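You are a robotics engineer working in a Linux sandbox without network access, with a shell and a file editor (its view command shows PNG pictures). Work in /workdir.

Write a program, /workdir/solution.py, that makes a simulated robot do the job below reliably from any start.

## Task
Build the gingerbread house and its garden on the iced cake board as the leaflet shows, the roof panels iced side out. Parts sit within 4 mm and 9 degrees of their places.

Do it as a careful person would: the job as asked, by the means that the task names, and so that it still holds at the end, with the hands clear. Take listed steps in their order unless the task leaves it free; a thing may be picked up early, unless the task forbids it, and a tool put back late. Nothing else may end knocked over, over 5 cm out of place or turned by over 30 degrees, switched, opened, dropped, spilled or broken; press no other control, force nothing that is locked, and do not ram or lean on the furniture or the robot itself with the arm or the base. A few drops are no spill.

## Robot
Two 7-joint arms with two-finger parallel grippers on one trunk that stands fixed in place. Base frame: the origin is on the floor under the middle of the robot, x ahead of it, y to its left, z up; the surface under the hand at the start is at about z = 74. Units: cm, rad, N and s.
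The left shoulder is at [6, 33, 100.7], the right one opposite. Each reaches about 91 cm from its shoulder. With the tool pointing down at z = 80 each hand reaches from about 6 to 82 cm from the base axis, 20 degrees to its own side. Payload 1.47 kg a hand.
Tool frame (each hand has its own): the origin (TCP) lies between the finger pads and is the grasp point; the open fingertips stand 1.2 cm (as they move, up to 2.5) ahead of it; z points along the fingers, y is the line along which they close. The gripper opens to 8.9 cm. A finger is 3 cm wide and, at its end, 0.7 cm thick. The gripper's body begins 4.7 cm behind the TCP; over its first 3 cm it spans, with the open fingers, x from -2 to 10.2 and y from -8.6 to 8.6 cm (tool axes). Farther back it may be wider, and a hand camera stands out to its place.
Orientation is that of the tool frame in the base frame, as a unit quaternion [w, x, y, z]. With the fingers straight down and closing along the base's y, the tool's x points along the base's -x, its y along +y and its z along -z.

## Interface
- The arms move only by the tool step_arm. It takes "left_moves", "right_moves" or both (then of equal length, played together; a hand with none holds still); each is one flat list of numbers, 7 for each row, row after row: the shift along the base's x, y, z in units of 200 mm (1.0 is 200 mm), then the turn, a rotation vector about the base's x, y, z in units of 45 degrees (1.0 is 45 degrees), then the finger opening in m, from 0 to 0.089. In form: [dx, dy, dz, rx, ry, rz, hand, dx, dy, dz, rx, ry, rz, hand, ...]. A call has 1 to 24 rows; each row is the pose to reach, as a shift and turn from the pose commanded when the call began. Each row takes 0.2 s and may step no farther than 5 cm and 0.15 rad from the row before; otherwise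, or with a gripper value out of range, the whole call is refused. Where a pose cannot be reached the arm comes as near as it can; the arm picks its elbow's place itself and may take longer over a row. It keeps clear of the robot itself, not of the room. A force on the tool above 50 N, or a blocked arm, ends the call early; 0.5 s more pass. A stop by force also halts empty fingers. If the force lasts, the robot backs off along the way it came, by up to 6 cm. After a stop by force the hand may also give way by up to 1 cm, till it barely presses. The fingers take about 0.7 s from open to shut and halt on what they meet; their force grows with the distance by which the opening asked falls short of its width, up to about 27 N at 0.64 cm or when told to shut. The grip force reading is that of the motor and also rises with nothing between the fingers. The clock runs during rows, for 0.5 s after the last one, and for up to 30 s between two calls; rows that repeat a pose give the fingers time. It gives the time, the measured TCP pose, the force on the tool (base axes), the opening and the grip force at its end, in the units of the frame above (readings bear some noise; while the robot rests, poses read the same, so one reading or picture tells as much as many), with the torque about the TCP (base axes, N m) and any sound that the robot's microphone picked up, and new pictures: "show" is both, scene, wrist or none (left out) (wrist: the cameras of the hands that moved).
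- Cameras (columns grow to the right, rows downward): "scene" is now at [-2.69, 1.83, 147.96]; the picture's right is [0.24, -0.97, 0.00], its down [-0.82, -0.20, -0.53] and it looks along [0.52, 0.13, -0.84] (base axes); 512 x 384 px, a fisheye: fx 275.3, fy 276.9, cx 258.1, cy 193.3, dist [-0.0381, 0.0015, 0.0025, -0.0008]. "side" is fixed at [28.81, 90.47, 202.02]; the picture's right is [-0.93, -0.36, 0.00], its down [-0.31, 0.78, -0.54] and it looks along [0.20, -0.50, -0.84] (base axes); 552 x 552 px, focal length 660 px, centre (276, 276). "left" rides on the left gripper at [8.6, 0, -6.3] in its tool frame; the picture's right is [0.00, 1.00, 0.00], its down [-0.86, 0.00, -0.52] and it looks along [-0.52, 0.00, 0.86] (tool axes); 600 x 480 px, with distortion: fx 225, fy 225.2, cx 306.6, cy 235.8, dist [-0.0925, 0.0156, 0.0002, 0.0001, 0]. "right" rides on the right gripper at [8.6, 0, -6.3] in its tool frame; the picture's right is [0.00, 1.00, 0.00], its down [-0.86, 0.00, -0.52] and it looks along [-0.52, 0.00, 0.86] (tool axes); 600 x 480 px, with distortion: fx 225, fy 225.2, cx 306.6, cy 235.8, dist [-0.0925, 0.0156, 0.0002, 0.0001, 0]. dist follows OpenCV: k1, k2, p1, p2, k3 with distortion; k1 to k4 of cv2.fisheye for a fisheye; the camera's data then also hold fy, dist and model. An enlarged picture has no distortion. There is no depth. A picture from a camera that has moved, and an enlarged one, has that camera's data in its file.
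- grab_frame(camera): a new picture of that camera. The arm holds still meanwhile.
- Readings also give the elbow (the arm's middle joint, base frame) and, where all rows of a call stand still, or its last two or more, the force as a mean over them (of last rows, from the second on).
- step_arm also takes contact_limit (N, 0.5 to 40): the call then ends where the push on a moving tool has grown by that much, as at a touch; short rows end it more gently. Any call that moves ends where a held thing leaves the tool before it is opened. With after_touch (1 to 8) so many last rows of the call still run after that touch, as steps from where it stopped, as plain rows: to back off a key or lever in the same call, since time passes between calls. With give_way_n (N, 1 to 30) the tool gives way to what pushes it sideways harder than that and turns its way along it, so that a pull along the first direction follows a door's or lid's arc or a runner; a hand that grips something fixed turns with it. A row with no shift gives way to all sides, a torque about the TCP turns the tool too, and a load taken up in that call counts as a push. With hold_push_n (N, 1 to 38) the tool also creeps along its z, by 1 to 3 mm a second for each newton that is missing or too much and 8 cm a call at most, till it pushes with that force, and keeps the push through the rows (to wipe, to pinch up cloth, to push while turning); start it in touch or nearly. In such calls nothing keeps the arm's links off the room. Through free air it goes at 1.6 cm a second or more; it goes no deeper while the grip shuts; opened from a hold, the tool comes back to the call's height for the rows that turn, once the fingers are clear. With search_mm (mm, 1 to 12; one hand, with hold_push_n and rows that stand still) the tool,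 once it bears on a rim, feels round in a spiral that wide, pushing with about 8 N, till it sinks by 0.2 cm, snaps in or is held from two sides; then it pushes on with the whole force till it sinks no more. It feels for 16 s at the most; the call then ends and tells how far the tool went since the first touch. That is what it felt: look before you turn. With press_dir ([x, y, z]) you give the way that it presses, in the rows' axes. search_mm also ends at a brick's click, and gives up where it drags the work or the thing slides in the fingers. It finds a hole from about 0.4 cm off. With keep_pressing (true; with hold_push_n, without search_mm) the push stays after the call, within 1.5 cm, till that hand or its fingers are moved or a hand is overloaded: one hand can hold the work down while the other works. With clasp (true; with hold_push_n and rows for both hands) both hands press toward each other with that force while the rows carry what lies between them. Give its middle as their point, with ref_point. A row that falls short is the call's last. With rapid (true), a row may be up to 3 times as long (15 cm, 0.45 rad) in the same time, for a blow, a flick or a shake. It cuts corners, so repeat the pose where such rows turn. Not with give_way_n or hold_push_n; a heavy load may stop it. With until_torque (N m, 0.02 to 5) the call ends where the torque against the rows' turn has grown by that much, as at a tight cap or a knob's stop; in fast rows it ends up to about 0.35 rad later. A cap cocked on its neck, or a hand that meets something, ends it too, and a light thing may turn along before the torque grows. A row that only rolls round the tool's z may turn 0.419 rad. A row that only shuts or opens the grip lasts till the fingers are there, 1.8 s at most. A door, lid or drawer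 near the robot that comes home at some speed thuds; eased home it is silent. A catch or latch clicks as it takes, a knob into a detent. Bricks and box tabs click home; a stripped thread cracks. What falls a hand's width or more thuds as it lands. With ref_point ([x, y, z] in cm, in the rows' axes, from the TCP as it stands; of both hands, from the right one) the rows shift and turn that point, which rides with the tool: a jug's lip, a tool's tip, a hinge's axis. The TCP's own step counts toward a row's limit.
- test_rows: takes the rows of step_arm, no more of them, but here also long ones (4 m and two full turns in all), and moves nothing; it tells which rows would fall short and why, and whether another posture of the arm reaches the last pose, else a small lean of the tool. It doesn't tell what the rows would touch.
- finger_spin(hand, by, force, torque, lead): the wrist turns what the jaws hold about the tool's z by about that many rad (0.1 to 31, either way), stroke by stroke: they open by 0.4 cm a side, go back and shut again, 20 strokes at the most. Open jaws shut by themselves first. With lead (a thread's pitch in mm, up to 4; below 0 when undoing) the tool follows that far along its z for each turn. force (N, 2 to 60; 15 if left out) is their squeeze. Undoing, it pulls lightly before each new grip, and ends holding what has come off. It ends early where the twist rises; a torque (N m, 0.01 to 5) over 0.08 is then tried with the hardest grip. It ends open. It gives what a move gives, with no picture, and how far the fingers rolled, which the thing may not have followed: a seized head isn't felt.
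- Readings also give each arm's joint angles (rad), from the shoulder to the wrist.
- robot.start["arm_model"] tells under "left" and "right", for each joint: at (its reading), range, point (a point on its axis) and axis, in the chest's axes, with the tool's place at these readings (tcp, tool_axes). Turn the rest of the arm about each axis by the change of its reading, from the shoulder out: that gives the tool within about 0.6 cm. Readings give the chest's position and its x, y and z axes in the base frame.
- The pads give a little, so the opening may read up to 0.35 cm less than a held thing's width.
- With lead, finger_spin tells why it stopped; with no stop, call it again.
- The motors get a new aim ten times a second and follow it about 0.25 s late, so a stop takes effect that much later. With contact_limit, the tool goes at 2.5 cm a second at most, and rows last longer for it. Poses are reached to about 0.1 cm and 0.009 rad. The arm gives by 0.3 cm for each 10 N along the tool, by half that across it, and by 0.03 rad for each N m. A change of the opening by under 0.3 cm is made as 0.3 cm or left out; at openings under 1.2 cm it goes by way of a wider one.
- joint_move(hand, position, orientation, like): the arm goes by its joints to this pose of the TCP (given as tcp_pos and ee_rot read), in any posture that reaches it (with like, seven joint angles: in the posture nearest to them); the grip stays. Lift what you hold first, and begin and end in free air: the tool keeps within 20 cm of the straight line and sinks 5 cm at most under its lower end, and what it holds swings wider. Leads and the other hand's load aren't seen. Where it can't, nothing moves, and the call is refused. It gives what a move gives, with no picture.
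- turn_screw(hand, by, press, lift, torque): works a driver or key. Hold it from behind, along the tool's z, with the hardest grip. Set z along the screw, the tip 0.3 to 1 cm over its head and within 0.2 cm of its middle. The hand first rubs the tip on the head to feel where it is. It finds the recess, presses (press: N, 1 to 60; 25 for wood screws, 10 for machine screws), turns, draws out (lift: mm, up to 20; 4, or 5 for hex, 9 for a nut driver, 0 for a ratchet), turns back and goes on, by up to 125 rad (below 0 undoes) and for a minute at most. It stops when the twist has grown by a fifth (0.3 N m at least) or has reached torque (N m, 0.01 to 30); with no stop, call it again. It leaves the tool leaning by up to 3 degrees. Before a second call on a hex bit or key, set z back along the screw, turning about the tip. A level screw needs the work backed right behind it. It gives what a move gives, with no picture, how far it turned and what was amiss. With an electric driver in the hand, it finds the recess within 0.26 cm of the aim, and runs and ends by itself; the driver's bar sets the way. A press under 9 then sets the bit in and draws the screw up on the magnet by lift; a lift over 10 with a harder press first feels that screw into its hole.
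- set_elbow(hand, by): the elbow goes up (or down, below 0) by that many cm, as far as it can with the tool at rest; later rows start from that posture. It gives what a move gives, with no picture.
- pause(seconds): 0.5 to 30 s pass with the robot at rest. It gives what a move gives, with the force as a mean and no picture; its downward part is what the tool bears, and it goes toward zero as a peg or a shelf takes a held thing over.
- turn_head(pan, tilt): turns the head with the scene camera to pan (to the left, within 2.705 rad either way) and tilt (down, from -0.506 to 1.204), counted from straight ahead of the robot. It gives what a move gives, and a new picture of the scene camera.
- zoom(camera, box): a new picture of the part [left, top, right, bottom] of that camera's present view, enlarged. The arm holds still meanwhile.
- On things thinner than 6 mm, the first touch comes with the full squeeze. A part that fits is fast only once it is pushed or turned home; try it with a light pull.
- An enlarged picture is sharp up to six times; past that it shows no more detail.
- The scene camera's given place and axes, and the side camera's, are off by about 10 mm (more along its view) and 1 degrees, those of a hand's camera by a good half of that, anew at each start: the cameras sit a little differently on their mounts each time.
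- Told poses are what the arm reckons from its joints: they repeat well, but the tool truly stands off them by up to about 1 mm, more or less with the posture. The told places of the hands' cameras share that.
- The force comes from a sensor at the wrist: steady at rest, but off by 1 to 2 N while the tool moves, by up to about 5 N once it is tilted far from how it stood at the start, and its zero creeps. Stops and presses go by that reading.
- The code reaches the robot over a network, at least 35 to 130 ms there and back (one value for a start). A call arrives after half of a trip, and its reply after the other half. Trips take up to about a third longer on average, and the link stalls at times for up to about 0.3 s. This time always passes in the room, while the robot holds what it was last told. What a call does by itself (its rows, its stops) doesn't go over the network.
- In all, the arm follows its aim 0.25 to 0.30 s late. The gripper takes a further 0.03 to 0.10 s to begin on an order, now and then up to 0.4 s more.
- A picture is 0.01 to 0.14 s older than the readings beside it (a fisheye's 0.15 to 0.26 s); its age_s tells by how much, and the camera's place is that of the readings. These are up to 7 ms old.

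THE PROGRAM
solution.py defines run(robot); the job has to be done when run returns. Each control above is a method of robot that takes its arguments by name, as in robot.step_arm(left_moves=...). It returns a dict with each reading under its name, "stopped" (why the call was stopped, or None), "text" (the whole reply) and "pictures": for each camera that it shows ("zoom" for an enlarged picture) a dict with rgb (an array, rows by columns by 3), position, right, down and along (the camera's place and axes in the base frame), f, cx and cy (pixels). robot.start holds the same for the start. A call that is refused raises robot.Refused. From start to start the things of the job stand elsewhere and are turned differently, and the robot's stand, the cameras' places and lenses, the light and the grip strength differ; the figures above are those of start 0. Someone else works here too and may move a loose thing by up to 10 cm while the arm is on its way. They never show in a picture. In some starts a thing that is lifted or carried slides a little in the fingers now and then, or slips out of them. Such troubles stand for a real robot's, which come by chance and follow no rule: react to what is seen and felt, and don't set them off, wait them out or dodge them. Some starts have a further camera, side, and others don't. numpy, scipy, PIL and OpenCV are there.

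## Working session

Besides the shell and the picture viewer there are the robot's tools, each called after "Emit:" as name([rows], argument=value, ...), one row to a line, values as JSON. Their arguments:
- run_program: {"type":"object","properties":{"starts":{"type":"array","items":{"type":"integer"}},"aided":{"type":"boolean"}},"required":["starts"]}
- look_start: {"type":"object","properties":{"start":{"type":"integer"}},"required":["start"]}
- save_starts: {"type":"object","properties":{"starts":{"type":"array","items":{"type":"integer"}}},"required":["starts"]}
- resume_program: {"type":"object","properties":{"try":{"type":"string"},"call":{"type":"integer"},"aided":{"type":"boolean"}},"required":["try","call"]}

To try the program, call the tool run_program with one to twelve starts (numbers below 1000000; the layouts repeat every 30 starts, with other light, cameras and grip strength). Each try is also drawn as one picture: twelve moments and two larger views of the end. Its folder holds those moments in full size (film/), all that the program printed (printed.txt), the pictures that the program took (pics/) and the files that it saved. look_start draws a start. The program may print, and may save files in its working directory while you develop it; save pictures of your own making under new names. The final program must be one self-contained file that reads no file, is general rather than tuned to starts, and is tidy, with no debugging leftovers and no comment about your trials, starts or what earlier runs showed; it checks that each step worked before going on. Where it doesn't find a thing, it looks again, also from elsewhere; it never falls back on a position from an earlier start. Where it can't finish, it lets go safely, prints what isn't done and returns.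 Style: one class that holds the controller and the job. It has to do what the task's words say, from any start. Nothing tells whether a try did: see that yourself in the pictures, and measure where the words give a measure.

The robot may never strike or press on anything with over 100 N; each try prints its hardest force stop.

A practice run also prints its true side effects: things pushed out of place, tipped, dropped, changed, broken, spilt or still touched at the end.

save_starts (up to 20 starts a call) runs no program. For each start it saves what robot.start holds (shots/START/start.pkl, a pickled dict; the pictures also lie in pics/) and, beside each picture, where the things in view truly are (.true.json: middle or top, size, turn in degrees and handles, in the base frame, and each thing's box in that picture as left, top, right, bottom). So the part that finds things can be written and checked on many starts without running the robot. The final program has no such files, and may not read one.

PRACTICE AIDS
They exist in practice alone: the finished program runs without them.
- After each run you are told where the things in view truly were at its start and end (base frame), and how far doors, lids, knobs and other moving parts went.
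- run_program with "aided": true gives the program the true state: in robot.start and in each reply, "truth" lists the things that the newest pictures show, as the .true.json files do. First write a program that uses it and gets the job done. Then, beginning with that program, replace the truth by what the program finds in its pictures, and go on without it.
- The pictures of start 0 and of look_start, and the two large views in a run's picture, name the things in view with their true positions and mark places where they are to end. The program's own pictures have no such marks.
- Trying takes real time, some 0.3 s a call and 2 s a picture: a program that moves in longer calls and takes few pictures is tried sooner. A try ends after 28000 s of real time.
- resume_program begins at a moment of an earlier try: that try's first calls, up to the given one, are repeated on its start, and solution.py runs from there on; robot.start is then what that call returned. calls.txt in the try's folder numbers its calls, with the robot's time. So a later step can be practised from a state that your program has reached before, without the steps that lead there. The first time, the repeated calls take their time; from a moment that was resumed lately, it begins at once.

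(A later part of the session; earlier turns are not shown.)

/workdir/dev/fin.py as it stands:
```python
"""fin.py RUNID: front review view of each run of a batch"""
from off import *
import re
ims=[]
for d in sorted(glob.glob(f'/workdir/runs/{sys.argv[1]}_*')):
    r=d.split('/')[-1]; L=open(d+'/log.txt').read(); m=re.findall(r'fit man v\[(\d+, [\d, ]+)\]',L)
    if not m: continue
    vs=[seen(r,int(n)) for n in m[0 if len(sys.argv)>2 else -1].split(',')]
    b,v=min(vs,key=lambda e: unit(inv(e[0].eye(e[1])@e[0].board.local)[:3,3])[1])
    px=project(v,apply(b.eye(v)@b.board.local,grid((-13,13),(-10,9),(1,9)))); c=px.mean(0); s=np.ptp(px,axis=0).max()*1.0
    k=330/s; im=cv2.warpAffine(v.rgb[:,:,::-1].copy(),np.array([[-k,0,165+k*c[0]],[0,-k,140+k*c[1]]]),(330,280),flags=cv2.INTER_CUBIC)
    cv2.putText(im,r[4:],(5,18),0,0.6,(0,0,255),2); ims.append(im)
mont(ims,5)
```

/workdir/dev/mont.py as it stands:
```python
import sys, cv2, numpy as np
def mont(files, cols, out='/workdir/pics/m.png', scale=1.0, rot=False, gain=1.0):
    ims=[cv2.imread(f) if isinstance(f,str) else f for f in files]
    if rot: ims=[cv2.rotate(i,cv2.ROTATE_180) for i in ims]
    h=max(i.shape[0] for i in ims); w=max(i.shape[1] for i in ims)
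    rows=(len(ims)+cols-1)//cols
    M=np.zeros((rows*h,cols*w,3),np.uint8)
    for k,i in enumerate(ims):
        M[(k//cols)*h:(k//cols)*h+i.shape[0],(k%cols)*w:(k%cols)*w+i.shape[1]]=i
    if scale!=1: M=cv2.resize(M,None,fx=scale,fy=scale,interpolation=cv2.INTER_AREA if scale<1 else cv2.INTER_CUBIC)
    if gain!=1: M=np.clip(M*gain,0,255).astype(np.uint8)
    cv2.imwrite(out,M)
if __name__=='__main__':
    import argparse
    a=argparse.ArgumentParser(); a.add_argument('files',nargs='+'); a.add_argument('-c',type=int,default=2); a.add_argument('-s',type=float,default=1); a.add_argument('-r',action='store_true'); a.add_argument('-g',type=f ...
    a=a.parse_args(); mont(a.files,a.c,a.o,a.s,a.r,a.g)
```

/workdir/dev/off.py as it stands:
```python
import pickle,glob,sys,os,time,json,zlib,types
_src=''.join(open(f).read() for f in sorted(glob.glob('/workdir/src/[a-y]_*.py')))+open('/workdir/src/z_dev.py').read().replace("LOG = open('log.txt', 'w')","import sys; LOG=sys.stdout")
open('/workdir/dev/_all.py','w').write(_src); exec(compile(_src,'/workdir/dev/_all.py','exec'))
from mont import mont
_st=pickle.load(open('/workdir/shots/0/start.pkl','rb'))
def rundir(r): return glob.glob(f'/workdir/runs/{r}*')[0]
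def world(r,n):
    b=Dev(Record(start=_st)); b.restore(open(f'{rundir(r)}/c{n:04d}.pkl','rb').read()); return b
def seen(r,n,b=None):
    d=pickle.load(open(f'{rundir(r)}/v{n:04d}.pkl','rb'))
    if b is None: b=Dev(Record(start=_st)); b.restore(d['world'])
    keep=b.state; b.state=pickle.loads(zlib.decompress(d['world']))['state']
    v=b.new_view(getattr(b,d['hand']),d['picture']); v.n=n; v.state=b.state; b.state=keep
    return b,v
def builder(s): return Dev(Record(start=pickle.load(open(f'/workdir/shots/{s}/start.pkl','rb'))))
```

Emit:
run_program(starts=[11,14,17,16,12,31,32,33,34,35,36,38], aided=true)

```text
start 11: the program ran to its end; ended at 2822 s after 1058 calls; force stops 0; side effects: none; picture: runs/039_start11/film.png
truly, at the start (base frame, cm): iced cake board middle [64.6, 13.3, 75.0], turned -80.0 degrees; gingerbread wall middle [48.4, 54.0, 78.2], turned -80.0 degrees; gingerbread gable middle [67.3, 50.8, 80.9], turned -80.0 degrees; gingerbread roof panel middle [55.4, 48.7, 79.2], turned -80.0 degrees; tree foot middle [75.3, -16.7, 77.5], turned -102.0 degrees; tree top middle [80.7, -17.8, 78.8], turned -102.0 degrees; gingerbread man middle [69.9, -15.6, 78.1], turned -102.0 degrees; gingerbread fence middle [64.6, -14.0, 76.6], turned -102.0 degrees; gingerbread wall middle [50.6, 41.4, 78.2], turned -80.0 degrees; gingerbread gable middle [72.7, 51.8, 80.9], turned -80.0 degrees; gingerbread roof panel middle [61.1, 49.7, 79.2], turned -80.0 degrees; tree foot middle [73.2, -26.5, 77.5], turned -102.0 degrees; tree top middle [78.6, -27.6, 78.8], turned -102.0 degrees; gingerbread man middle [67.8, -25.4, 78.1], turned -102.0 degrees; gingerbread fence middle [62.3, -24.7, 76.6], turned -102.0 degrees; candy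 stick middle [65.6, 39.9, 76.3], turned 10.0 degrees
truly, at the end (base frame, cm): iced cake board middle [64.0, 13.6, 75.0], turned -79.0 degrees; gingerbread wall middle [67.5, 18.8, 78.6], turned -169.0 degrees; gingerbread gable middle [71.9, 15.1, 81.3], turned -79.0 degrees; gingerbread roof panel middle [67.8, 17.6, 84.4], turned -169.0 degrees; tree foot middle [66.3, 25.3, 77.9], turned -169.0 degrees; tree top middle [66.4, 25.2, 79.2], turned -79.0 degrees; gingerbread man middle [69.9, -15.3, 78.1], turned -101.0 degrees; gingerbread fence middle [64.6, -13.8, 76.6], turned -101.0 degrees; gingerbread wall middle [69.2, 10.0, 78.6], turned -169.0 degrees; gingerbread gable middle [64.9, 13.6, 81.3], turned -78.0 degrees; gingerbread roof panel middle [69.0, 11.2, 84.4], turned 11.0 degrees; tree foot middle [70.6, 3.7, 77.9], turned 11.0 degrees; tree top middle [70.6, 3.7, 79.2], turned -79.0 degrees; gingerbread man middle [67.9, -25.1, 78.1], turned -101.0 degrees; gingerbread fence middle [62.4, -24.6, 76.6], turned -102.0 degrees; candy stick middle [68.4, 14.4, 87.8], turned 11.0 degrees
Gave up: no way to bring the yellow gumdrop to its place.
Not done: yellow gumdrop, red gumdrop, purple gumdrop, orange gumdrop, fence, fence, man, man.

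start 14: the program ran to its end; ended at 1603 s after 634 calls; force stops 0; side effects: none; picture: runs/039_start14/film.png
truly, at the start (base frame, cm): iced cake board middle [62.4, 0.8, 75.0], turned -93.0 degrees; gingerbread wall middle [47.6, 41.3, 78.2], turned -96.0 degrees; gingerbread gable middle [64.8, 33.0, 80.9], turned -96.0 degrees; gingerbread roof panel middle [52.9, 34.3, 79.2], turned -96.0 degrees; tree foot middle [71.0, -26.0, 77.5], turned -90.0 degrees; tree top middle [76.5, -26.0, 78.8], turned -90.0 degrees; gingerbread man middle [65.5, -26.0, 78.1], turned -90.0 degrees; gingerbread fence middle [60.0, -25.5, 76.6], turned -90.0 degrees; gingerbread wall middle [46.3, 28.5, 78.2], turned -96.0 degrees; gingerbread gable middle [70.3, 32.5, 80.9], turned -96.0 degrees; gingerbread roof panel middle [58.7, 33.7, 79.2], turned -96.0 degrees; tree foot middle [71.0, -36.0, 77.5], turned -90.0 degrees; tree top middle [76.5, -36.0, 78.8], turned -90.0 degrees; gingerbread man middle [65.5, -36.0, 78.1], turned -90.0 degrees; gingerbread fence middle [60.0, -36.5, 76.6], turned -90.0 degrees; candy stick middle [60.3, 23.0, 76.3], turned -6.0 degrees
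truly, at the end (base frame, cm): iced cake board middle [61.8, 1.2, 75.0], turned -91.0 degrees; gingerbread wall middle [66.4, 5.6, 78.6], turned 179.0 degrees; gingerbread gable middle [69.9, 1.0, 81.3], turned -91.0 degrees; gingerbread roof panel middle [66.3, 4.4, 84.4], turned 179.0 degrees; tree foot middle [66.4, 12.1, 77.9], turned -1.0 degrees; tree top middle [66.5, 12.1, 79.2], turned -91.0 degrees; gingerbread man middle [57.4, 8.3, 78.5], turned -91.0 degrees; gingerbread fence middle [52.7, 10.5, 77.0], turned 89.0 degrees; gingerbread wall middle [66.2, -3.4, 78.6], turned 179.0 degrees; gingerbread gable middle [62.7, 1.2, 81.3], turned -91.0 degrees; gingerbread roof panel middle [66.1, -2.1, 84.4], turned -1.0 degrees; tree foot middle [66.1, -9.8, 77.9], turned -1.0 degrees; tree top middle [66.1, -9.8, 79.2], turned -91.0 degrees; gingerbread man middle [57.2, -5.7, 78.5], turned -91.0 degrees; gingerbread fence middle [52.4, -7.9, 77.0], turned -91.0 degrees; candy stick middle [66.3, 1.1, 87.8], turned -1.0 degrees
The house and its garden are built.

start 17: the program ran to its end; ended at 1381 s after 555 calls; force stops 0; side effects: none; picture: runs/039_start17/film.png
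truly, at the start (base frame, cm): iced cake board middle [61.5, 8.5, 75.0], turned -93.0 degrees; gingerbread wall middle [47.2, 53.1, 78.2], turned -106.0 degrees; gingerbread gable middle [62.9, 42.1, 80.9], turned -106.0 degrees; gingerbread roof panel middle [51.3, 45.3, 79.2], turned -106.0 degrees; tree foot middle [65.2, -19.9, 77.5], turned -81.0 degrees; tree top middle [70.6, -19.0, 78.8], turned -81.0 degrees; gingerbread man middle [59.8, -20.7, 78.1], turned -81.0 degrees; gingerbread fence middle [54.2, -21.0, 76.6], turned -81.0 degrees; gingerbread wall middle [43.8, 40.8, 78.2], turned -106.0 degrees; gingerbread gable middle [68.2, 40.6, 80.9], turned -106.0 degrees; gingerbread roof panel middle [56.9, 43.8, 79.2], turned -106.0 degrees; tree foot middle [66.7, -29.7, 77.5], turned -81.0 degrees; tree top middle [72.1, -28.9, 78.8], turned -81.0 degrees; gingerbread man middle [61.3, -30.6, 78.1], turned -81.0 degrees; gingerbread fence middle [55.9, -31.9, 76.6], turned -81.0 degrees; candy stick middle [56.7, 33.0, 76.3], turned -16.0 degrees
truly, at the end (base frame, cm): iced cake board middle [60.9, 8.9, 75.0], turned -92.0 degrees; gingerbread wall middle [65.5, 13.2, 78.6], turned 178.0 degrees; gingerbread gable middle [68.9, 8.7, 81.3], turned -92.0 degrees; gingerbread roof panel middle [65.4, 12.0, 84.4], turned 178.0 degrees; tree foot middle [65.8, 19.6, 77.9], turned -2.0 degrees; tree top middle [65.8, 19.7, 79.2], turned -92.0 degrees; gingerbread man middle [56.7, 16.1, 78.5], turned -92.0 degrees; gingerbread fence middle [52.0, 18.4, 77.0], turned -92.0 degrees; gingerbread wall middle [65.2, 4.2, 78.6], turned 178.0 degrees; gingerbread gable middle [61.8, 8.9, 81.3], turned 88.0 degrees; gingerbread roof panel middle [65.2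, 5.5, 84.4], turned -2.0 degrees; tree foot middle [65.0, -2.2, 77.9], turned -2.0 degrees; tree top middle [65.1, -2.2, 79.2], turned -92.0 degrees; gingerbread man middle [56.2, 2.1, 78.5], turned -92.0 degrees; gingerbread fence middle [51.4, -0.1, 77.0], turned -92.0 degrees; candy stick middle [65.3, 8.8, 87.8], turned -2.0 degrees
The house and its garden are built.

start 16: the program ran to its end; ended at 1547 s after 631 calls; force stops 0; side effects: none; picture: runs/039_start16/film.png
truly, at the start (base frame, cm): iced cake board middle [62.4, 6.8, 75.0], turned -95.0 degrees; gingerbread wall middle [45.1, 43.4, 78.2], turned -84.0 degrees; gingerbread gable middle [63.7, 39.0, 80.9], turned -84.0 degrees; gingerbread roof panel middle [51.7, 37.7, 79.2], turned -84.0 degrees; tree foot middle [71.0, -21.0, 77.5], turned -90.0 degrees; tree top middle [76.5, -21.0, 78.8], turned -90.0 degrees; gingerbread man middle [65.5, -21.0, 78.1], turned -90.0 degrees; gingerbread fence middle [60.0, -20.5, 76.6], turned -90.0 degrees; gingerbread wall middle [46.5, 30.7, 78.2], turned -84.0 degrees; gingerbread gable middle [69.1, 39.6, 80.9], turned -84.0 degrees; gingerbread roof panel middle [57.5, 38.3, 79.2], turned -84.0 degrees; tree foot middle [71.0, -31.0, 77.5], turned -90.0 degrees; tree top middle [76.5, -31.0, 78.8], turned -90.0 degrees; gingerbread man middle [65.5, -31.0, 78.1], turned -90.0 degrees; gingerbread fence middle [60.0, -31.5, 76.6], turned -90.0 degrees; candy stick middle [61.3, 28.3, 76.3], turned 6.0 degrees
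truly, at the end (base frame, cm): iced cake board middle [61.5, 7.3, 75.0], turned -93.0 degrees; gingerbread wall middle [66.3, 11.5, 78.6], turned 176.0 degrees; gingerbread gable middle [69.7, 6.8, 81.3], turned -93.0 degrees; gingerbread roof panel middle [66.4, 10.2, 84.4], turned 177.0 degrees; tree foot middle [66.7, 18.1, 77.9], turned -3.0 degrees; tree top middle [66.7, 18.1, 79.2], turned -93.0 degrees; gingerbread man middle [57.5, 14.6, 78.5], turned -93.0 degrees; gingerbread fence middle [52.9, 17.0, 77.0], turned 87.0 degrees; gingerbread wall middle [65.8, 2.5, 78.6], turned 177.0 degrees; gingerbread gable middle [62.4, 7.2, 81.3], turned -93.0 degrees; gingerbread roof panel middle [65.8, 3.8, 84.4], turned -3.0 degrees; tree foot middle [65.5, -3.9, 77.9], turned -3.0 degrees; tree top middle [65.5, -3.9, 79.2], turned -93.0 degrees; gingerbread man middle [56.6, 0.5, 78.5], turned -93.0 degrees; gingerbread fence middle [51.9, -1.4, 77.0], turned -93.0 degrees; candy stick middle [66.0, 7.0, 87.8], turned -3.0 degrees
The house and its garden are built.

start 12: the program ran to its end; ended at 1601 s after 641 calls; force stops 0; side effects: none; picture: runs/039_start12/film.png
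truly, at the start (base frame, cm): iced cake board middle [53.0, 9.8, 75.0], turned 174.0 degrees; gingerbread wall middle [50.2, 52.6, 78.2], turned -109.0 degrees; gingerbread gable middle [65.0, 40.6, 80.9], turned -109.0 degrees; gingerbread roof panel middle [53.7, 44.5, 79.2], turned -109.0 degrees; tree foot middle [70.6, -18.6, 77.5], turned -85.0 degrees; tree top middle [76.1, -18.2, 78.8], turned -85.0 degrees; gingerbread man middle [65.1, -19.1, 78.1], turned -85.0 degrees; gingerbread fence middle [59.6, -19.0, 76.6], turned -85.0 degrees; gingerbread wall middle [45.9, 40.5, 78.2], turned -109.0 degrees; gingerbread gable middle [70.2, 38.7, 80.9], turned -109.0 degrees; gingerbread roof panel middle [59.2, 42.6, 79.2], turned -109.0 degrees; tree foot middle [71.4, -28.6, 77.5], turned -85.0 degrees; tree top middle [76.9, -28.1, 78.8], turned -85.0 degrees; gingerbread man middle [66.0, -29.0, 78.1], turned -85.0 degrees; gingerbread fence middle [60.5, -30.0, 76.6], turned -85.0 degrees; candy stick middle [58.3, 31.9, 76.3], turned -19.0 degrees
truly, at the end (base frame, cm): iced cake board middle [52.2, 9.6, 75.0], turned 173.0 degrees; gingerbread wall middle [56.1, 4.6, 78.6], turned 83.0 degrees; gingerbread gable middle [51.2, 1.6, 81.3], turned 173.0 degrees; gingerbread roof panel middle [54.8, 4.8, 84.4], turned 83.0 degrees; tree foot middle [62.5, 3.8, 77.9], turned -97.0 degrees; tree top middle [62.5, 3.9, 79.2], turned 173.0 degrees; gingerbread man middle [59.7, 13.2, 78.5], turned -7.0 degrees; gingerbread fence middle [62.5, 17.6, 77.0], turned 173.0 degrees; gingerbread wall middle [47.2, 5.7, 78.6], turned -97.0 degrees; gingerbread gable middle [52.1, 8.8, 81.3], turned 173.0 degrees; gingerbread roof panel middle [48.4, 5.5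, 84.4], turned -97.0 degrees; tree foot middle [40.7, 6.5, 77.9], turned -97.0 degrees; tree top middle [40.7, 6.4, 79.2], turned -7.0 degrees; gingerbread man middle [45.8, 14.9, 78.5], turned -7.0 degrees; gingerbread fence middle [44.2, 19.9, 77.0], turned -7.0 degrees; candy stick middle [51.6, 5.1, 87.8], turned -97.0 degrees
The house and its garden are built.

start 31: the program ran to its end; ended at 1812 s after 711 calls; force stops 0; side effects: none; picture: runs/039_start31/film.png
truly, at the start (base frame, cm): iced cake board middle [68.8, 19.2, 75.0], turned 175.0 degrees; gingerbread wall middle [52.0, 54.3, 78.2], turned -64.0 degrees; gingerbread gable middle [71.0, 56.4, 80.9], turned -64.0 degrees; gingerbread roof panel middle [60.2, 51.1, 79.2], turned -64.0 degrees; tree foot middle [71.0, -6.0, 77.5], turned -90.0 degrees; tree top middle [76.5, -6.0, 78.8], turned -90.0 degrees; gingerbread man middle [65.5, -6.0, 78.1], turned -90.0 degrees; gingerbread fence middle [60.0, -5.5, 76.6], turned -90.0 degrees; gingerbread wall middle [57.6, 42.7, 78.2], turned -64.0 degrees; gingerbread gable middle [76.0, 58.8, 80.9], turned -64.0 degrees; gingerbread roof panel middle [65.4, 53.7, 79.2], turned -64.0 degrees; tree foot middle [71.0, -16.0, 77.5], turned -90.0 degrees; tree top middle [76.5, -16.0, 78.8], turned -90.0 degrees; gingerbread man middle [65.5, -16.0, 78.1], turned -90.0 degrees; gingerbread fence middle [60.0, -16.5, 76.6], turned -90.0 degrees; candy stick middle [72.4, 45.5, 76.3], turned 26.0 degrees
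truly, at the end (base frame, cm): iced cake board middle [68.0, 18.5, 75.0], turned 172.0 degrees; gingerbread wall middle [71.8, 13.5, 78.6], turned 82.0 degrees; gingerbread gable middle [66.8, 10.5, 81.3], turned -8.0 degrees; gingerbread roof panel middle [70.5, 13.8, 84.4], turned 82.0 degrees; tree foot middle [78.2, 12.6, 77.9], turned -98.0 degrees; tree top middle [78.2, 12.6, 79.2], turned 172.0 degrees; gingerbread man middle [75.6, 22.1, 78.5], turned -8.0 degrees; gingerbread fence middle [78.4, 26.4, 77.0], turned 172.0 degrees; gingerbread wall middle [62.9, 14.7, 78.6], turned -98.0 degrees; gingerbread gable middle [67.8, 17.7, 81.3], turned 172.0 degrees; gingerbread roof panel middle [64.1, 14.5, 84.4], turned -98.0 degrees; tree foot middle [56.4, 15.7, 77.9], turned -98.0 degrees; tree top middle [56.5, 15.7, 79.2], turned -8.0 degrees; gingerbread man middle [61.7, 24.0, 78.5], turned -8.0 degrees; gingerbread fence middle [60.1, 28.9, 77.0], turned -8.0 degrees; candy stick middle [67.3, 14.2, 87.8], turned -98.0 degrees
The house and its garden are built.

start 32: the program ran to its end; ended at 1694 s after 695 calls; force stops 0; side effects: none; picture: runs/039_start32/film.png
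truly, at the start (base frame, cm): iced cake board middle [62.4, 8.5, 75.0], turned -172.0 degrees; gingerbread wall middle [53.9, 43.1, 78.2], turned -84.0 degrees; gingerbread gable middle [72.4, 38.5, 80.9], turned -84.0 degrees; gingerbread roof panel middle [60.5, 37.3, 79.2], turned -84.0 degrees; tree foot middle [71.0, -21.0, 77.5], turned -90.0 degrees; tree top middle [76.5, -21.0, 78.8], turned -90.0 degrees; gingerbread man middle [65.5, -21.0, 78.1], turned -90.0 degrees; gingerbread fence middle [60.0, -20.5, 76.6], turned -90.0 degrees; gingerbread wall middle [55.2, 30.3, 78.2], turned -84.0 degrees; gingerbread gable middle [77.9, 39.0, 80.9], turned -84.0 degrees; gingerbread roof panel middle [66.3, 37.9, 79.2], turned -84.0 degrees; tree foot middle [71.0, -31.0, 77.5], turned -90.0 degrees; tree top middle [76.5, -31.0, 78.8], turned -90.0 degrees; gingerbread man middle [65.5, -31.0, 78.1], turned -90.0 degrees; gingerbread fence middle [60.0, -31.5, 76.6], turned -90.0 degrees; candy stick middle [70.0, 27.8, 76.3], turned 6.0 degrees
truly, at the end (base frame, cm): iced cake board middle [62.1, 8.2, 75.0], turned -174.0 degrees; gingerbread wall middle [67.1, 4.1, 78.6], turned -84.0 degrees; gingerbread gable middle [63.0, 0.0, 81.3], turned 6.0 degrees; gingerbread roof panel middle [65.8, 4.0, 84.4], turned 96.0 degrees; tree foot middle [73.5, 4.9, 77.9], turned -84.0 degrees; tree top middle [73.5, 5.0, 79.2], turned -174.0 degrees; gingerbread man middle [68.6, 13.4, 78.5], turned 6.0 degrees; gingerbread fence middle [70.3, 18.3, 77.0], turned 6.0 degrees; gingerbread wall middle [58.1, 3.2, 78.6], turned -84.0 degrees; gingerbread gable middle [62.2, 7.2, 81.3], turned -174.0 degrees; gingerbread roof panel middle [59.3, 3.3, 84.4],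 turned -84.0 degrees; tree foot middle [51.7, 2.6, 77.9], turned -84.0 degrees; tree top middle [51.7, 2.6, 79.2], turned 6.0 degrees; gingerbread man middle [54.6, 11.9, 78.5], turned 6.0 degrees; gingerbread fence middle [52.0, 16.3, 77.0], turned 5.0 degrees; candy stick middle [62.6, 3.8, 87.8], turned -84.0 degrees
The house and its garden are built.

start 33: the program ran to its end; ended at 1802 s after 727 calls; force stops 0; side effects: none; picture: runs/039_start33/film.png
truly, at the start (base frame, cm): iced cake board middle [69.1, 16.5, 75.0], turned 0.0 degrees; gingerbread wall middle [57.9, 61.0, 78.2], turned -112.0 degrees; gingerbread gable middle [72.2, 48.4, 80.9], turned -112.0 degrees; gingerbread roof panel middle [61.1, 52.9, 79.2], turned -112.0 degrees; tree foot middle [62.4, -13.7, 77.5], turned -75.0 degrees; tree top middle [67.7, -12.2, 78.8], turned -75.0 degrees; gingerbread man middle [57.1, -15.1, 78.1], turned -75.0 degrees; gingerbread fence middle [51.6, -16.1, 76.6], turned -75.0 degrees; gingerbread wall middle [53.1, 49.1, 78.2], turned -112.0 degrees; gingerbread gable middle [77.3, 46.4, 80.9], turned -112.0 degrees; gingerbread roof panel middle [66.5, 50.7, 79.2], turned -112.0 degrees; tree foot middle [65.0, -23.3, 77.5], turned -75.0 degrees; tree top middle [70.3, -21.9, 78.8], turned -75.0 degrees; gingerbread man middle [59.7, -24.7, 78.1], turned -75.0 degrees; gingerbread fence middle [54.5, -26.7, 76.6], turned -75.0 degrees; candy stick middle [65.1, 40.0, 76.3], turned -22.0 degrees
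truly, at the end (base frame, cm): iced cake board middle [68.7, 16.2, 75.0], turned 0.0 degrees; gingerbread wall middle [64.2, 20.7, 78.6], turned 90.0 degrees; gingerbread gable middle [68.6, 24.4, 81.3], turned -180.0 degrees; gingerbread roof panel middle [65.4, 20.7, 84.4], turned -90.0 degrees; tree foot middle [57.7, 20.6, 77.9], turned -89.0 degrees; tree top middle [57.6, 20.7, 79.2], turned 1.0 degrees; gingerbread man middle [61.7, 11.7, 78.5], turned 0.0 degrees; gingerbread fence middle [59.6, 7.0, 77.0], turned 1.0 degrees; gingerbread wall middle [73.2, 20.8, 78.6], turned 90.0 degrees; gingerbread gable middle [68.7, 17.2, 81.3], turned -180.0 degrees; gingerbread roof panel middle [71.9, 20.8, 84.4], turned 90.0 degrees; tree foot middle [79.6, 20.7, 77.9], turned -90.0 degrees; tree top middle [79.6, 20.8, 79.2], turned -180.0 degrees; gingerbread man middle [75.7, 11.8, 78.5], turned 0.0 degrees; gingerbread fence middle [77.9, 7.1, 77.0], turned 0.0 degrees; candy stick middle [68.7, 20.8, 87.8], turned -90.0 degrees
The house and its garden are built.

start 34: the program ran to its end; ended at 1552 s after 607 calls; force stops 0; side effects: none; picture: runs/039_start34/film.png
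truly, at the start (base frame, cm): iced cake board middle [66.1, -0.3, 75.0], turned -85.0 degrees; gingerbread wall middle [44.0, 38.6, 78.2], turned -96.0 degrees; gingerbread gable middle [61.3, 30.4, 80.9], turned -96.0 degrees; gingerbread roof panel middle [49.4, 31.6, 79.2], turned -96.0 degrees; tree foot middle [64.4, -26.5, 77.5], turned -88.0 degrees; tree top middle [69.9, -26.3, 78.8], turned -88.0 degrees; gingerbread man middle [58.9, -26.7, 78.1], turned -88.0 degrees; gingerbread fence middle [53.4, -26.4, 76.6], turned -88.0 degrees; gingerbread wall middle [42.8, 25.8, 78.2], turned -96.0 degrees; gingerbread gable middle [66.8, 29.9, 80.9], turned -96.0 degrees; gingerbread roof panel middle [55.1, 31.0, 79.2], turned -96.0 degrees; tree foot middle [64.8, -36.5, 77.5], turned -88.0 degrees; tree top middle [70.3, -36.3, 78.8], turned -88.0 degrees; gingerbread man middle [59.3, -36.7, 78.1], turned -88.0 degrees; gingerbread fence middle [53.8, -37.4, 76.6], turned -88.0 degrees; candy stick middle [56.8, 20.4, 76.3], turned -6.0 degrees
truly, at the end (base frame, cm): iced cake board middle [65.4, -0.4, 75.0], turned -86.0 degrees; gingerbread wall middle [69.5, 4.4, 78.6], turned -176.0 degrees; gingerbread gable middle [73.5, 0.1, 81.3], turned -86.0 degrees; gingerbread roof panel middle [69.7, 3.1, 84.4], turned -176.0 degrees; tree foot middle [69.1, 10.9, 77.9], turned 4.0 degrees; tree top middle [69.2, 10.8, 79.2], turned -86.0 degrees; gingerbread man middle [60.5, 6.3, 78.5], turned -86.0 degrees; gingerbread fence middle [55.6, 8.2, 77.0], turned -86.0 degrees; gingerbread wall middle [70.2, -4.6, 78.6], turned -176.0 degrees; gingerbread gable middle [66.2, -0.4, 81.3], turned -86.0 degrees; gingerbread roof panel middle [70.1, -3.4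, 84.4], turned 4.0 degrees; tree foot middle [70.7, -11.0, 77.9], turned 4.0 degrees; tree top middle [70.8, -10.9, 79.2], turned -86.0 degrees; gingerbread man middle [61.5, -7.6, 78.5], turned -86.0 degrees; gingerbread fence middle [56.9, -10.2, 77.0], turned -86.0 degrees; candy stick middle [69.9, -0.1, 87.8], turned 4.0 degrees
The house and its garden are built.

start 35: the program ran to its end; ended at 1626 s after 655 calls; force stops 0; side effects: none; picture: runs/039_start35/film.png
truly, at the start (base frame, cm): iced cake board middle [48.6, 10.5, 75.0], turned -18.0 degrees; gingerbread wall middle [58.3, 47.2, 78.2], turned -87.0 degrees; gingerbread gable middle [76.5, 41.7, 80.9], turned -87.0 degrees; gingerbread roof panel middle [64.6, 41.1, 79.2], turned -87.0 degrees; tree foot middle [71.0, -16.0, 77.5], turned -90.0 degrees; tree top middle [76.5, -16.0, 78.8], turned -90.0 degrees; gingerbread man middle [65.5, -16.0, 78.1], turned -90.0 degrees; gingerbread fence middle [60.0, -15.5, 76.6], turned -90.0 degrees; gingerbread wall middle [58.9, 34.4, 78.2], turned -87.0 degrees; gingerbread gable middle [82.0, 41.9, 80.9], turned -87.0 degrees; gingerbread roof panel middle [70.4, 41.4, 79.2], turned -87.0 degrees; tree foot middle [71.0, -26.0, 77.5], turned -90.0 degrees; tree top middle [76.5, -26.0, 78.8], turned -90.0 degrees; gingerbread man middle [65.5, -26.0, 78.1], turned -90.0 degrees; gingerbread fence middle [60.0, -26.5, 76.6], turned -90.0 degrees; candy stick middle [73.6, 31.1, 76.3], turned 3.0 degrees
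truly, at the end (base frame, cm): iced cake board middle [48.6, 10.5, 75.0], turned -18.0 degrees; gingerbread wall middle [45.6, 16.2, 78.6], turned 72.0 degrees; gingerbread gable middle [51.0, 18.2, 81.3], turned -18.0 degrees; gingerbread roof panel middle [46.8, 15.8, 84.4], turned -108.0 degrees; tree foot middle [39.5, 18.0, 77.9], turned -107.0 degrees; tree top middle [39.5, 18.0, 79.2], turned -18.0 degrees; gingerbread man middle [40.5, 8.3, 78.5], turned -18.0 degrees; gingerbread fence middle [37.1, 4.5, 77.0], turned -17.0 degrees; gingerbread wall middle [54.2, 13.4, 78.6], turned 72.0 degrees; gingerbread gable middle [48.8, 11.3, 81.3], turned 162.0 degrees; gingerbread roof panel middle [53.0, 13.8, 84.4], turned 72.0 degrees; tree foot middle [60.5, 11.5, 77.9], turned -108.0 degrees; tree top middle [60.5, 11.4, 79.2], turned 162.0 degrees; gingerbread man middle [53.9, 4.1, 78.5], turned -18.0 degrees; gingerbread fence middle [54.6, -1.1, 77.0], turned -18.0 degrees; candy stick middle [50.0, 14.9, 87.8], turned 72.0 degrees
The house and its garden are built.

start 36: the program ran to its end; ended at 1432 s after 579 calls; force stops 0; side effects: none; picture: runs/039_start36/film.png
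truly, at the start (base frame, cm): iced cake board middle [64.5, 1.3, 75.0], turned 176.0 degrees; gingerbread wall middle [62.6, 44.9, 78.2], turned -91.0 degrees; gingerbread gable middle [80.5, 38.2, 80.9], turned -91.0 degrees; gingerbread roof panel middle [68.5, 38.4, 79.2], turned -91.0 degrees; tree foot middle [72.3, -26.3, 77.5], turned -100.0 degrees; tree top middle [77.7, -27.3, 78.8], turned -100.0 degrees; gingerbread man middle [66.8, -25.4, 78.1], turned -100.0 degrees; gingerbread fence middle [61.5, -23.9, 76.6], turned -100.0 degrees; gingerbread wall middle [62.4, 32.1, 78.2], turned -91.0 degrees; gingerbread gable middle [86.0, 38.1, 80.9], turned -91.0 degrees; gingerbread roof panel middle [74.3, 38.3, 79.2], turned -91.0 degrees; tree foot middle [70.5, -36.2, 77.5], turned -100.0 degrees; tree top middle [76.0, -37.1, 78.8], turned -100.0 degrees; gingerbread man middle [65.1, -35.2, 78.1], turned -100.0 degrees; gingerbread fence middle [59.6, -34.8, 76.6], turned -100.0 degrees; candy stick middle [76.8, 27.8, 76.3], turned -1.0 degrees
truly, at the end (base frame, cm): iced cake board middle [63.6, 0.9, 75.0], turned 174.0 degrees; gingerbread wall middle [67.6, -4.0, 78.6], turned -96.0 degrees; gingerbread gable middle [62.7, -7.1, 81.3], turned -6.0 degrees; gingerbread roof panel middle [66.3, -3.8, 84.4], turned 84.0 degrees; tree foot middle [74.1, -4.7, 77.9], turned -96.0 degrees; tree top middle [74.2, -4.7, 79.2], turned 174.0 degrees; gingerbread man middle [71.0, 4.6, 78.5], turned -5.0 degrees; gingerbread fence middle [73.7, 9.1, 77.0], turned 175.0 degrees; gingerbread wall middle [58.7, -3.1, 78.6], turned -96.0 degrees; gingerbread gable middle [63.4, 0.0, 81.3], turned 174.0 degrees; gingerbread roof panel middle [59.9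, -3.2, 84.4], turned -96.0 degrees; tree foot middle [52.2, -2.5, 77.9], turned -96.0 degrees; tree top middle [52.1, -2.5, 79.2], turned -5.0 degrees; gingerbread man middle [57.0, 6.1, 78.5], turned -6.0 degrees; gingerbread fence middle [55.3, 10.9, 77.0], turned -5.0 degrees; candy stick middle [63.1, -3.6, 87.8], turned -96.0 degrees
The house and its garden are built.

start 38: the program ran to its end; ended at 1707 s after 688 calls; force stops 0; side effects: none; picture: runs/039_start38/film.png
truly, at the start (base frame, cm): iced cake board middle [61.9, 8.4, 75.0], turned -7.0 degrees; gingerbread wall middle [57.3, 53.0, 78.2], turned -103.0 degrees; gingerbread gable middle [73.4, 42.7, 80.9], turned -103.0 degrees; gingerbread roof panel middle [61.7, 45.4, 79.2], turned -103.0 degrees; tree foot middle [72.6, -19.3, 77.5], turned -99.0 degrees; tree top middle [78.1, -20.1, 78.8], turned -99.0 degrees; gingerbread man middle [67.2, -18.5, 78.1], turned -99.0 degrees; gingerbread fence middle [61.8, -17.2, 76.6], turned -99.0 degrees; gingerbread wall middle [54.4, 40.6, 78.2], turned -103.0 degrees; gingerbread gable middle [78.7, 41.4, 80.9], turned -103.0 degrees; gingerbread roof panel middle [67.3, 44.1, 79.2], turned -103.0 degrees; tree foot middle [71.1, -29.2, 77.5], turned -99.0 degrees; tree top middle [76.6, -30.0, 78.8], turned -99.0 degrees; gingerbread man middle [65.7, -28.4, 78.1], turned -99.0 degrees; gingerbread fence middle [60.2, -28.0, 76.6], turned -99.0 degrees; candy stick middle [67.6, 33.4, 76.3], turned -13.0 degrees
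truly, at the end (base frame, cm): iced cake board middle [61.4, 8.2, 75.0], turned -7.0 degrees; gingerbread wall middle [57.5, 13.3, 78.6], turned 83.0 degrees; gingerbread gable middle [62.3, 16.4, 81.3], turned 173.0 degrees; gingerbread roof panel middle [58.7, 13.3, 84.4], turned -97.0 degrees; tree foot middle [51.0, 14.0, 77.9], turned -97.0 degrees; tree top middle [51.0, 14.0, 79.2], turned -7.0 degrees; gingerbread man middle [53.8, 4.6, 78.5], turned -7.0 degrees; gingerbread fence middle [51.2, 0.2, 77.0], turned 173.0 degrees; gingerbread wall middle [66.4, 12.1, 78.6], turned 83.0 degrees; gingerbread gable middle [61.4, 9.2, 81.3], turned 173.0 degrees; gingerbread roof panel middle [65.1, 12.4, 84.4], turned 83.0 degrees; tree foot middle [72.8, 11.3, 77.9], turned -97.0 degrees; tree top middle [72.9, 11.3, 79.2], turned 173.0 degrees; gingerbread man middle [67.7, 3.0, 78.5], turned -7.0 degrees; gingerbread fence middle [69.3, -2.0, 77.0], turned -8.0 degrees; candy stick middle [61.9, 12.7, 87.8], turned -97.0 degrees
The house and its garden are built.
```

```bash
cd /workdir; for d in runs/039_*; do echo $d $(grep -h strength $d/log.txt | head -1); grep -h TROUBLE $d/log.txt | cut -c1-110 | uniq -c | head -12; done; cd dev; python fin.py 039
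```

```text
runs/039_start11 strength 22.6
      1 TROUBLE the roof panel does not sit in its place
      8 TROUBLE no way to bring the yellow gumdrop to its place
runs/039_start12 strength 22.8
      1 TROUBLE the wall did not go into its place
      1 TROUBLE the tree foot did not go into its place
      1 TROUBLE the man did not go into its place
runs/039_start14 strength 22.9
      1 TROUBLE the yellow gumdrop has slipped out of the fingers
      1 TROUBLE the fence did not go into its place
runs/039_start16 strength 19.5
      1 TROUBLE no way to take the yellow gumdrop
runs/039_start17 strength 22.5
runs/039_start31 strength 20.1
      1 TROUBLE the wall did not go into its place
      1 TROUBLE the man did not go into its place
runs/039_start32 strength 22.7
      1 TROUBLE the tree top did not go into its place
      1 TROUBLE the red gumdrop did not come between the fingers
      1 TROUBLE the man did not go into its place
      1 TROUBLE no way to place the man
runs/039_start33 strength 23.0
      1 TROUBLE the board is not to be found
      1 TROUBLE the orange gumdrop has slipped out of the fingers
      1 TROUBLE no way to bring the roof panel to its place
      1 TROUBLE the man did not go into its place
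      1 TROUBLE the man has slipped out of the fingers
runs/039_start34 strength 16.9
      1 TROUBLE the orange gumdrop is not where it was
      1 TROUBLE the man did not go into its place
runs/039_start35 strength 22.3
      1 TROUBLE the gable did not go into its place
      1 TROUBLE the tree top has slipped out of the fingers
      1 TROUBLE the man did not go into its place
runs/039_start36 strength 23.1
runs/039_start38 strength 22.4
      1 TROUBLE no way to bring the roof panel to its place
      1 TROUBLE the roof panel has slipped out of the fingers
```

```bash
cd /workdir; grep -n -v "fit \|servo" runs/039_start11/log.txt | awk '/put tree top/{c++} c>=2' | cut -c1-200 | head -70
```

```text
253:== #346 t=880 cpu=107 real=1392 put tree top
256:   misplacement [30.18  9.06 -0.4 ] 0.9
257:   ferry 0.1 right 3.0 [0.02 0.02 2.75] ypr [-90.    -0.65 179.34] [ 38.   -12.99  74.  ] ypr [30.   -0.66  0.65]
259:   coverage 1.0 
261:   gripped 1.4623893805309733 1.68 6.9
262:   #370 stopped: stopped in row 13 (right hand): the force on the tool changed by as much as was asked; the
263:   set down -0.002961899423326031 
265:   misplacement [23.41 -9.4  -1.4 ] 0.0
266:   ferry 0.1 right 3.0 [ 0.   -0.    2.75] ypr [-75.   0. 180.] [ 42. -11.  74.] ypr [-165.   -0.   -0.]
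268:   coverage 0.99 
270:   gripped 1.4623893805309733 1.68 5.8
271:   #394 stopped: stopped in row 12 (right hand): the force on the tool changed by as much as was asked; the
272:   set down -0.010305052129353953 
274:   misplacement [22.17 -5.11 -1.4 ] 0.0
275:   ferry 0.1 right 3.0 [-0.    0.    2.75] ypr [ 15.  -0. 180.] [ 42. -15.  74.] ypr [120.   0.   0.]
277:   coverage 0.99 
279:   gripped 1.4623893805309733 1.68 5.4
280:   #415 stopped: stopped in row 13 (right hand): the force on the tool changed by as much as was asked; the
281:   set down 0.00012500682741745095 
283:   misplacement [26.06 -5.77 -1.4 ] 0.0
284:   ferry 0.1 right 3.0 [-0.    0.    2.75] ypr [ 30.   0. 180.] [ 42. -11.  74.] ypr [-90.   0.   0.]
286:   coverage 0.99 
288:   gripped 1.4623893805309733 1.68 5.6
289:   #435 stopped: stopped in row 13 (right hand): the force on the tool changed by as much as was asked; the
290:   set down 0.010154215286036106 
291:TROUBLE no way to bring the yellow gumdrop to its place
292:== #438 t=1138 cpu=132 real=1697 trouble
293:   layout []
295:   misplacement [21.94 -5.15 -1.4 ] 0.0
296:   ferry 0.1 right 3.0 [ 0.   -0.    2.75] ypr [  15.    0. -180.] [ 42. -11.  74.] ypr [105.  -0.  -0.]
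298:   coverage 0.99 
300:   gripped 1.4623893805309733 1.68 5.7
301:   #457 stopped: stopped in row 12 (right hand): the force on the tool changed by as much as was asked; the
302:   set down 0.019853599321081106 
304:   misplacement [22.21 -5.08 -1.4 ] 0.0
305:   ferry 0.1 right 3.0 [ 0.   -0.    2.75] ypr [  15.    0. -180.] [ 42. -15.  74.] ypr [-90.  -0.  -0.]
307:   coverage 0.99 
309:   gripped 1.4623893805309733 1.68 4.8
310:   #478 stopped: stopped in row 13 (right hand): the force on the tool changed by as much as was asked; the
311:   set down -0.009977605974185622 
313:   misplacement [25.9  -5.83 -1.4 ] 0.0
314:   ferry 0.1 right 3.0 [ 0.   -0.    2.75] ypr [  30.    0. -180.] [ 42. -11.  74.] ypr [-75.  -0.  -0.]
316:   coverage 1.0 
318:   gripped 1.4623893805309733 1.71 5.8
319:   #501 stopped: stopped in row 13 (right hand): the force on the tool changed by as much as was asked; the
320:   set down 1.5532357863889956e-05 
322:   misplacement [21.99 -5.22 -1.4 ] 0.0
323:   ferry 0.1 right 3.0 [ 0.   -0.    2.75] ypr [  15.    0. -180.] [ 42. -11.  74.] ypr [105.  -0.  -0.]
325:   coverage 1.0 
327:   gripped 1.4623893805309733 1.68 5.7
328:   set down -0.019805426571082307 
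329:TROUBLE no way to bring the yellow gumdrop to its place
330:== #524 t=1388 cpu=157 real=2019 trouble
331:   layout []
333:   misplacement [22.19 -5.06 -1.4 ] 0.0
334:   ferry 0.1 right 3.0 [ 0.   -0.    2.75] ypr [  15.    0. -180.] [ 42. -15.  74.] ypr [120.  -0.  -0.]
336:   coverage 0.99 
338:   gripped 1.4623893805309733 1.71 5.6
339:   set down 0.01000066537181965 
341:   misplacement [26.12 -5.78 -1.4 ] 0.0
342:   ferry 0.1 right 3.0 [-0.    0.    2.75] ypr [ -75.   -0. -180.] [ 36. -13.  74.] ypr [-0.  0.  0.]
344:   coverage 0.99 
346:   gripped 1.4623893805309733 1.68 5.4
347:   set down -0.01984468845323306 
349:   misplacement [ 23.03 -11.44  -1.4 ] 0.0
350:   ferry 0.1 right 3.0 [ 0.   -0.    2.75] ypr [-75.   0. 180.] [ 42. -11.  74.] ypr [-165.   -0.   -0.]
352:   coverage 0.99 
354:   gripped 1.4623893805309733 1.68 4.7
355:   #585 stopped: stopped in row 13 (right hand): the force on the tool changed by as much as was asked; the
356:   set down 0.00014623625283149977 
```

```bash
cd /workdir/dev; cat off.py; cat t57.py | head -50; grep -n "layout" ../runs/039_start11/log.txt | head -3
```

```text
import pickle,glob,sys,os,time,json,zlib,types
_src=''.join(open(f).read() for f in sorted(glob.glob('/workdir/src/[a-y]_*.py')))+open('/workdir/src/z_dev.py').read().replace("LOG = open('log.txt', 'w')","import sys; LOG=sys.stdout")
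open('/workdir/dev/_all.py','w').write(_src); exec(compile(_src,'/workdir/dev/_all.py','exec'))
from mont import mont
_st=pickle.load(open('/workdir/shots/0/start.pkl','rb'))
def rundir(r): return glob.glob(f'/workdir/runs/{r}*')[0]
def world(r,n):
    b=Dev(Record(start=_st)); b.restore(open(f'{rundir(r)}/c{n:04d}.pkl','rb').read()); return b
def seen(r,n,b=None):
    d=pickle.load(open(f'{rundir(r)}/v{n:04d}.pkl','rb'))
    if b is None: b=Dev(Record(start=_st)); b.restore(d['world'])
    keep=b.state; b.state=pickle.loads(zlib.decompress(d['world']))['state']
    v=b.new_view(getattr(b,d['hand']),d['picture']); v.n=n; v.state=b.state; b.state=keep
    return b,v
def builder(s): return Dev(Record(start=pickle.load(open(f'/workdir/shots/{s}/start.pkl','rb'))))
from off import *
import re
for d in sorted(glob.glob('/workdir/runs/034_*')+glob.glob('/workdir/runs/028_*')):
    r=d.split('/')[-1]; L=open(d+'/log.txt').read(); m=re.search(r'== #(\d+).* surveyed',L); b=world(r,int(m[1]))
    old=re.search(r'layout (.*)',L)[1]; old=re.sub(r'array|[\(\)\[\]\' ]|,\s+0\.\s*\]','',old)
    try: plan=b.plan_layout()
    except Trouble as t: print(r,t); continue
    sh=next((s for p,s in plan if p is b.board),np.zeros(3)); B=shifted(b.board.local,sh)
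    cs=[min(b.strain(h,B@g.place@gr) for h in b.hands for _,gr in b.grasps(g)) for g in b.parts if g.soft]
    print(r[-2:],B[:2,3],round(heading(B[:3,0])),[(p.name[:5],*s[:2].tolist()) for p,s in plan],'| old',old[:70],np.round(cs,1),round(b.effort(b.board,sh[None])[0],1))
33:   layout [('board', array([-16.5,  -3. ,   0. ])), ('garden rack', array([ -6. , -10.5,   0. ]))]
293:   layout []
331:   layout []
```

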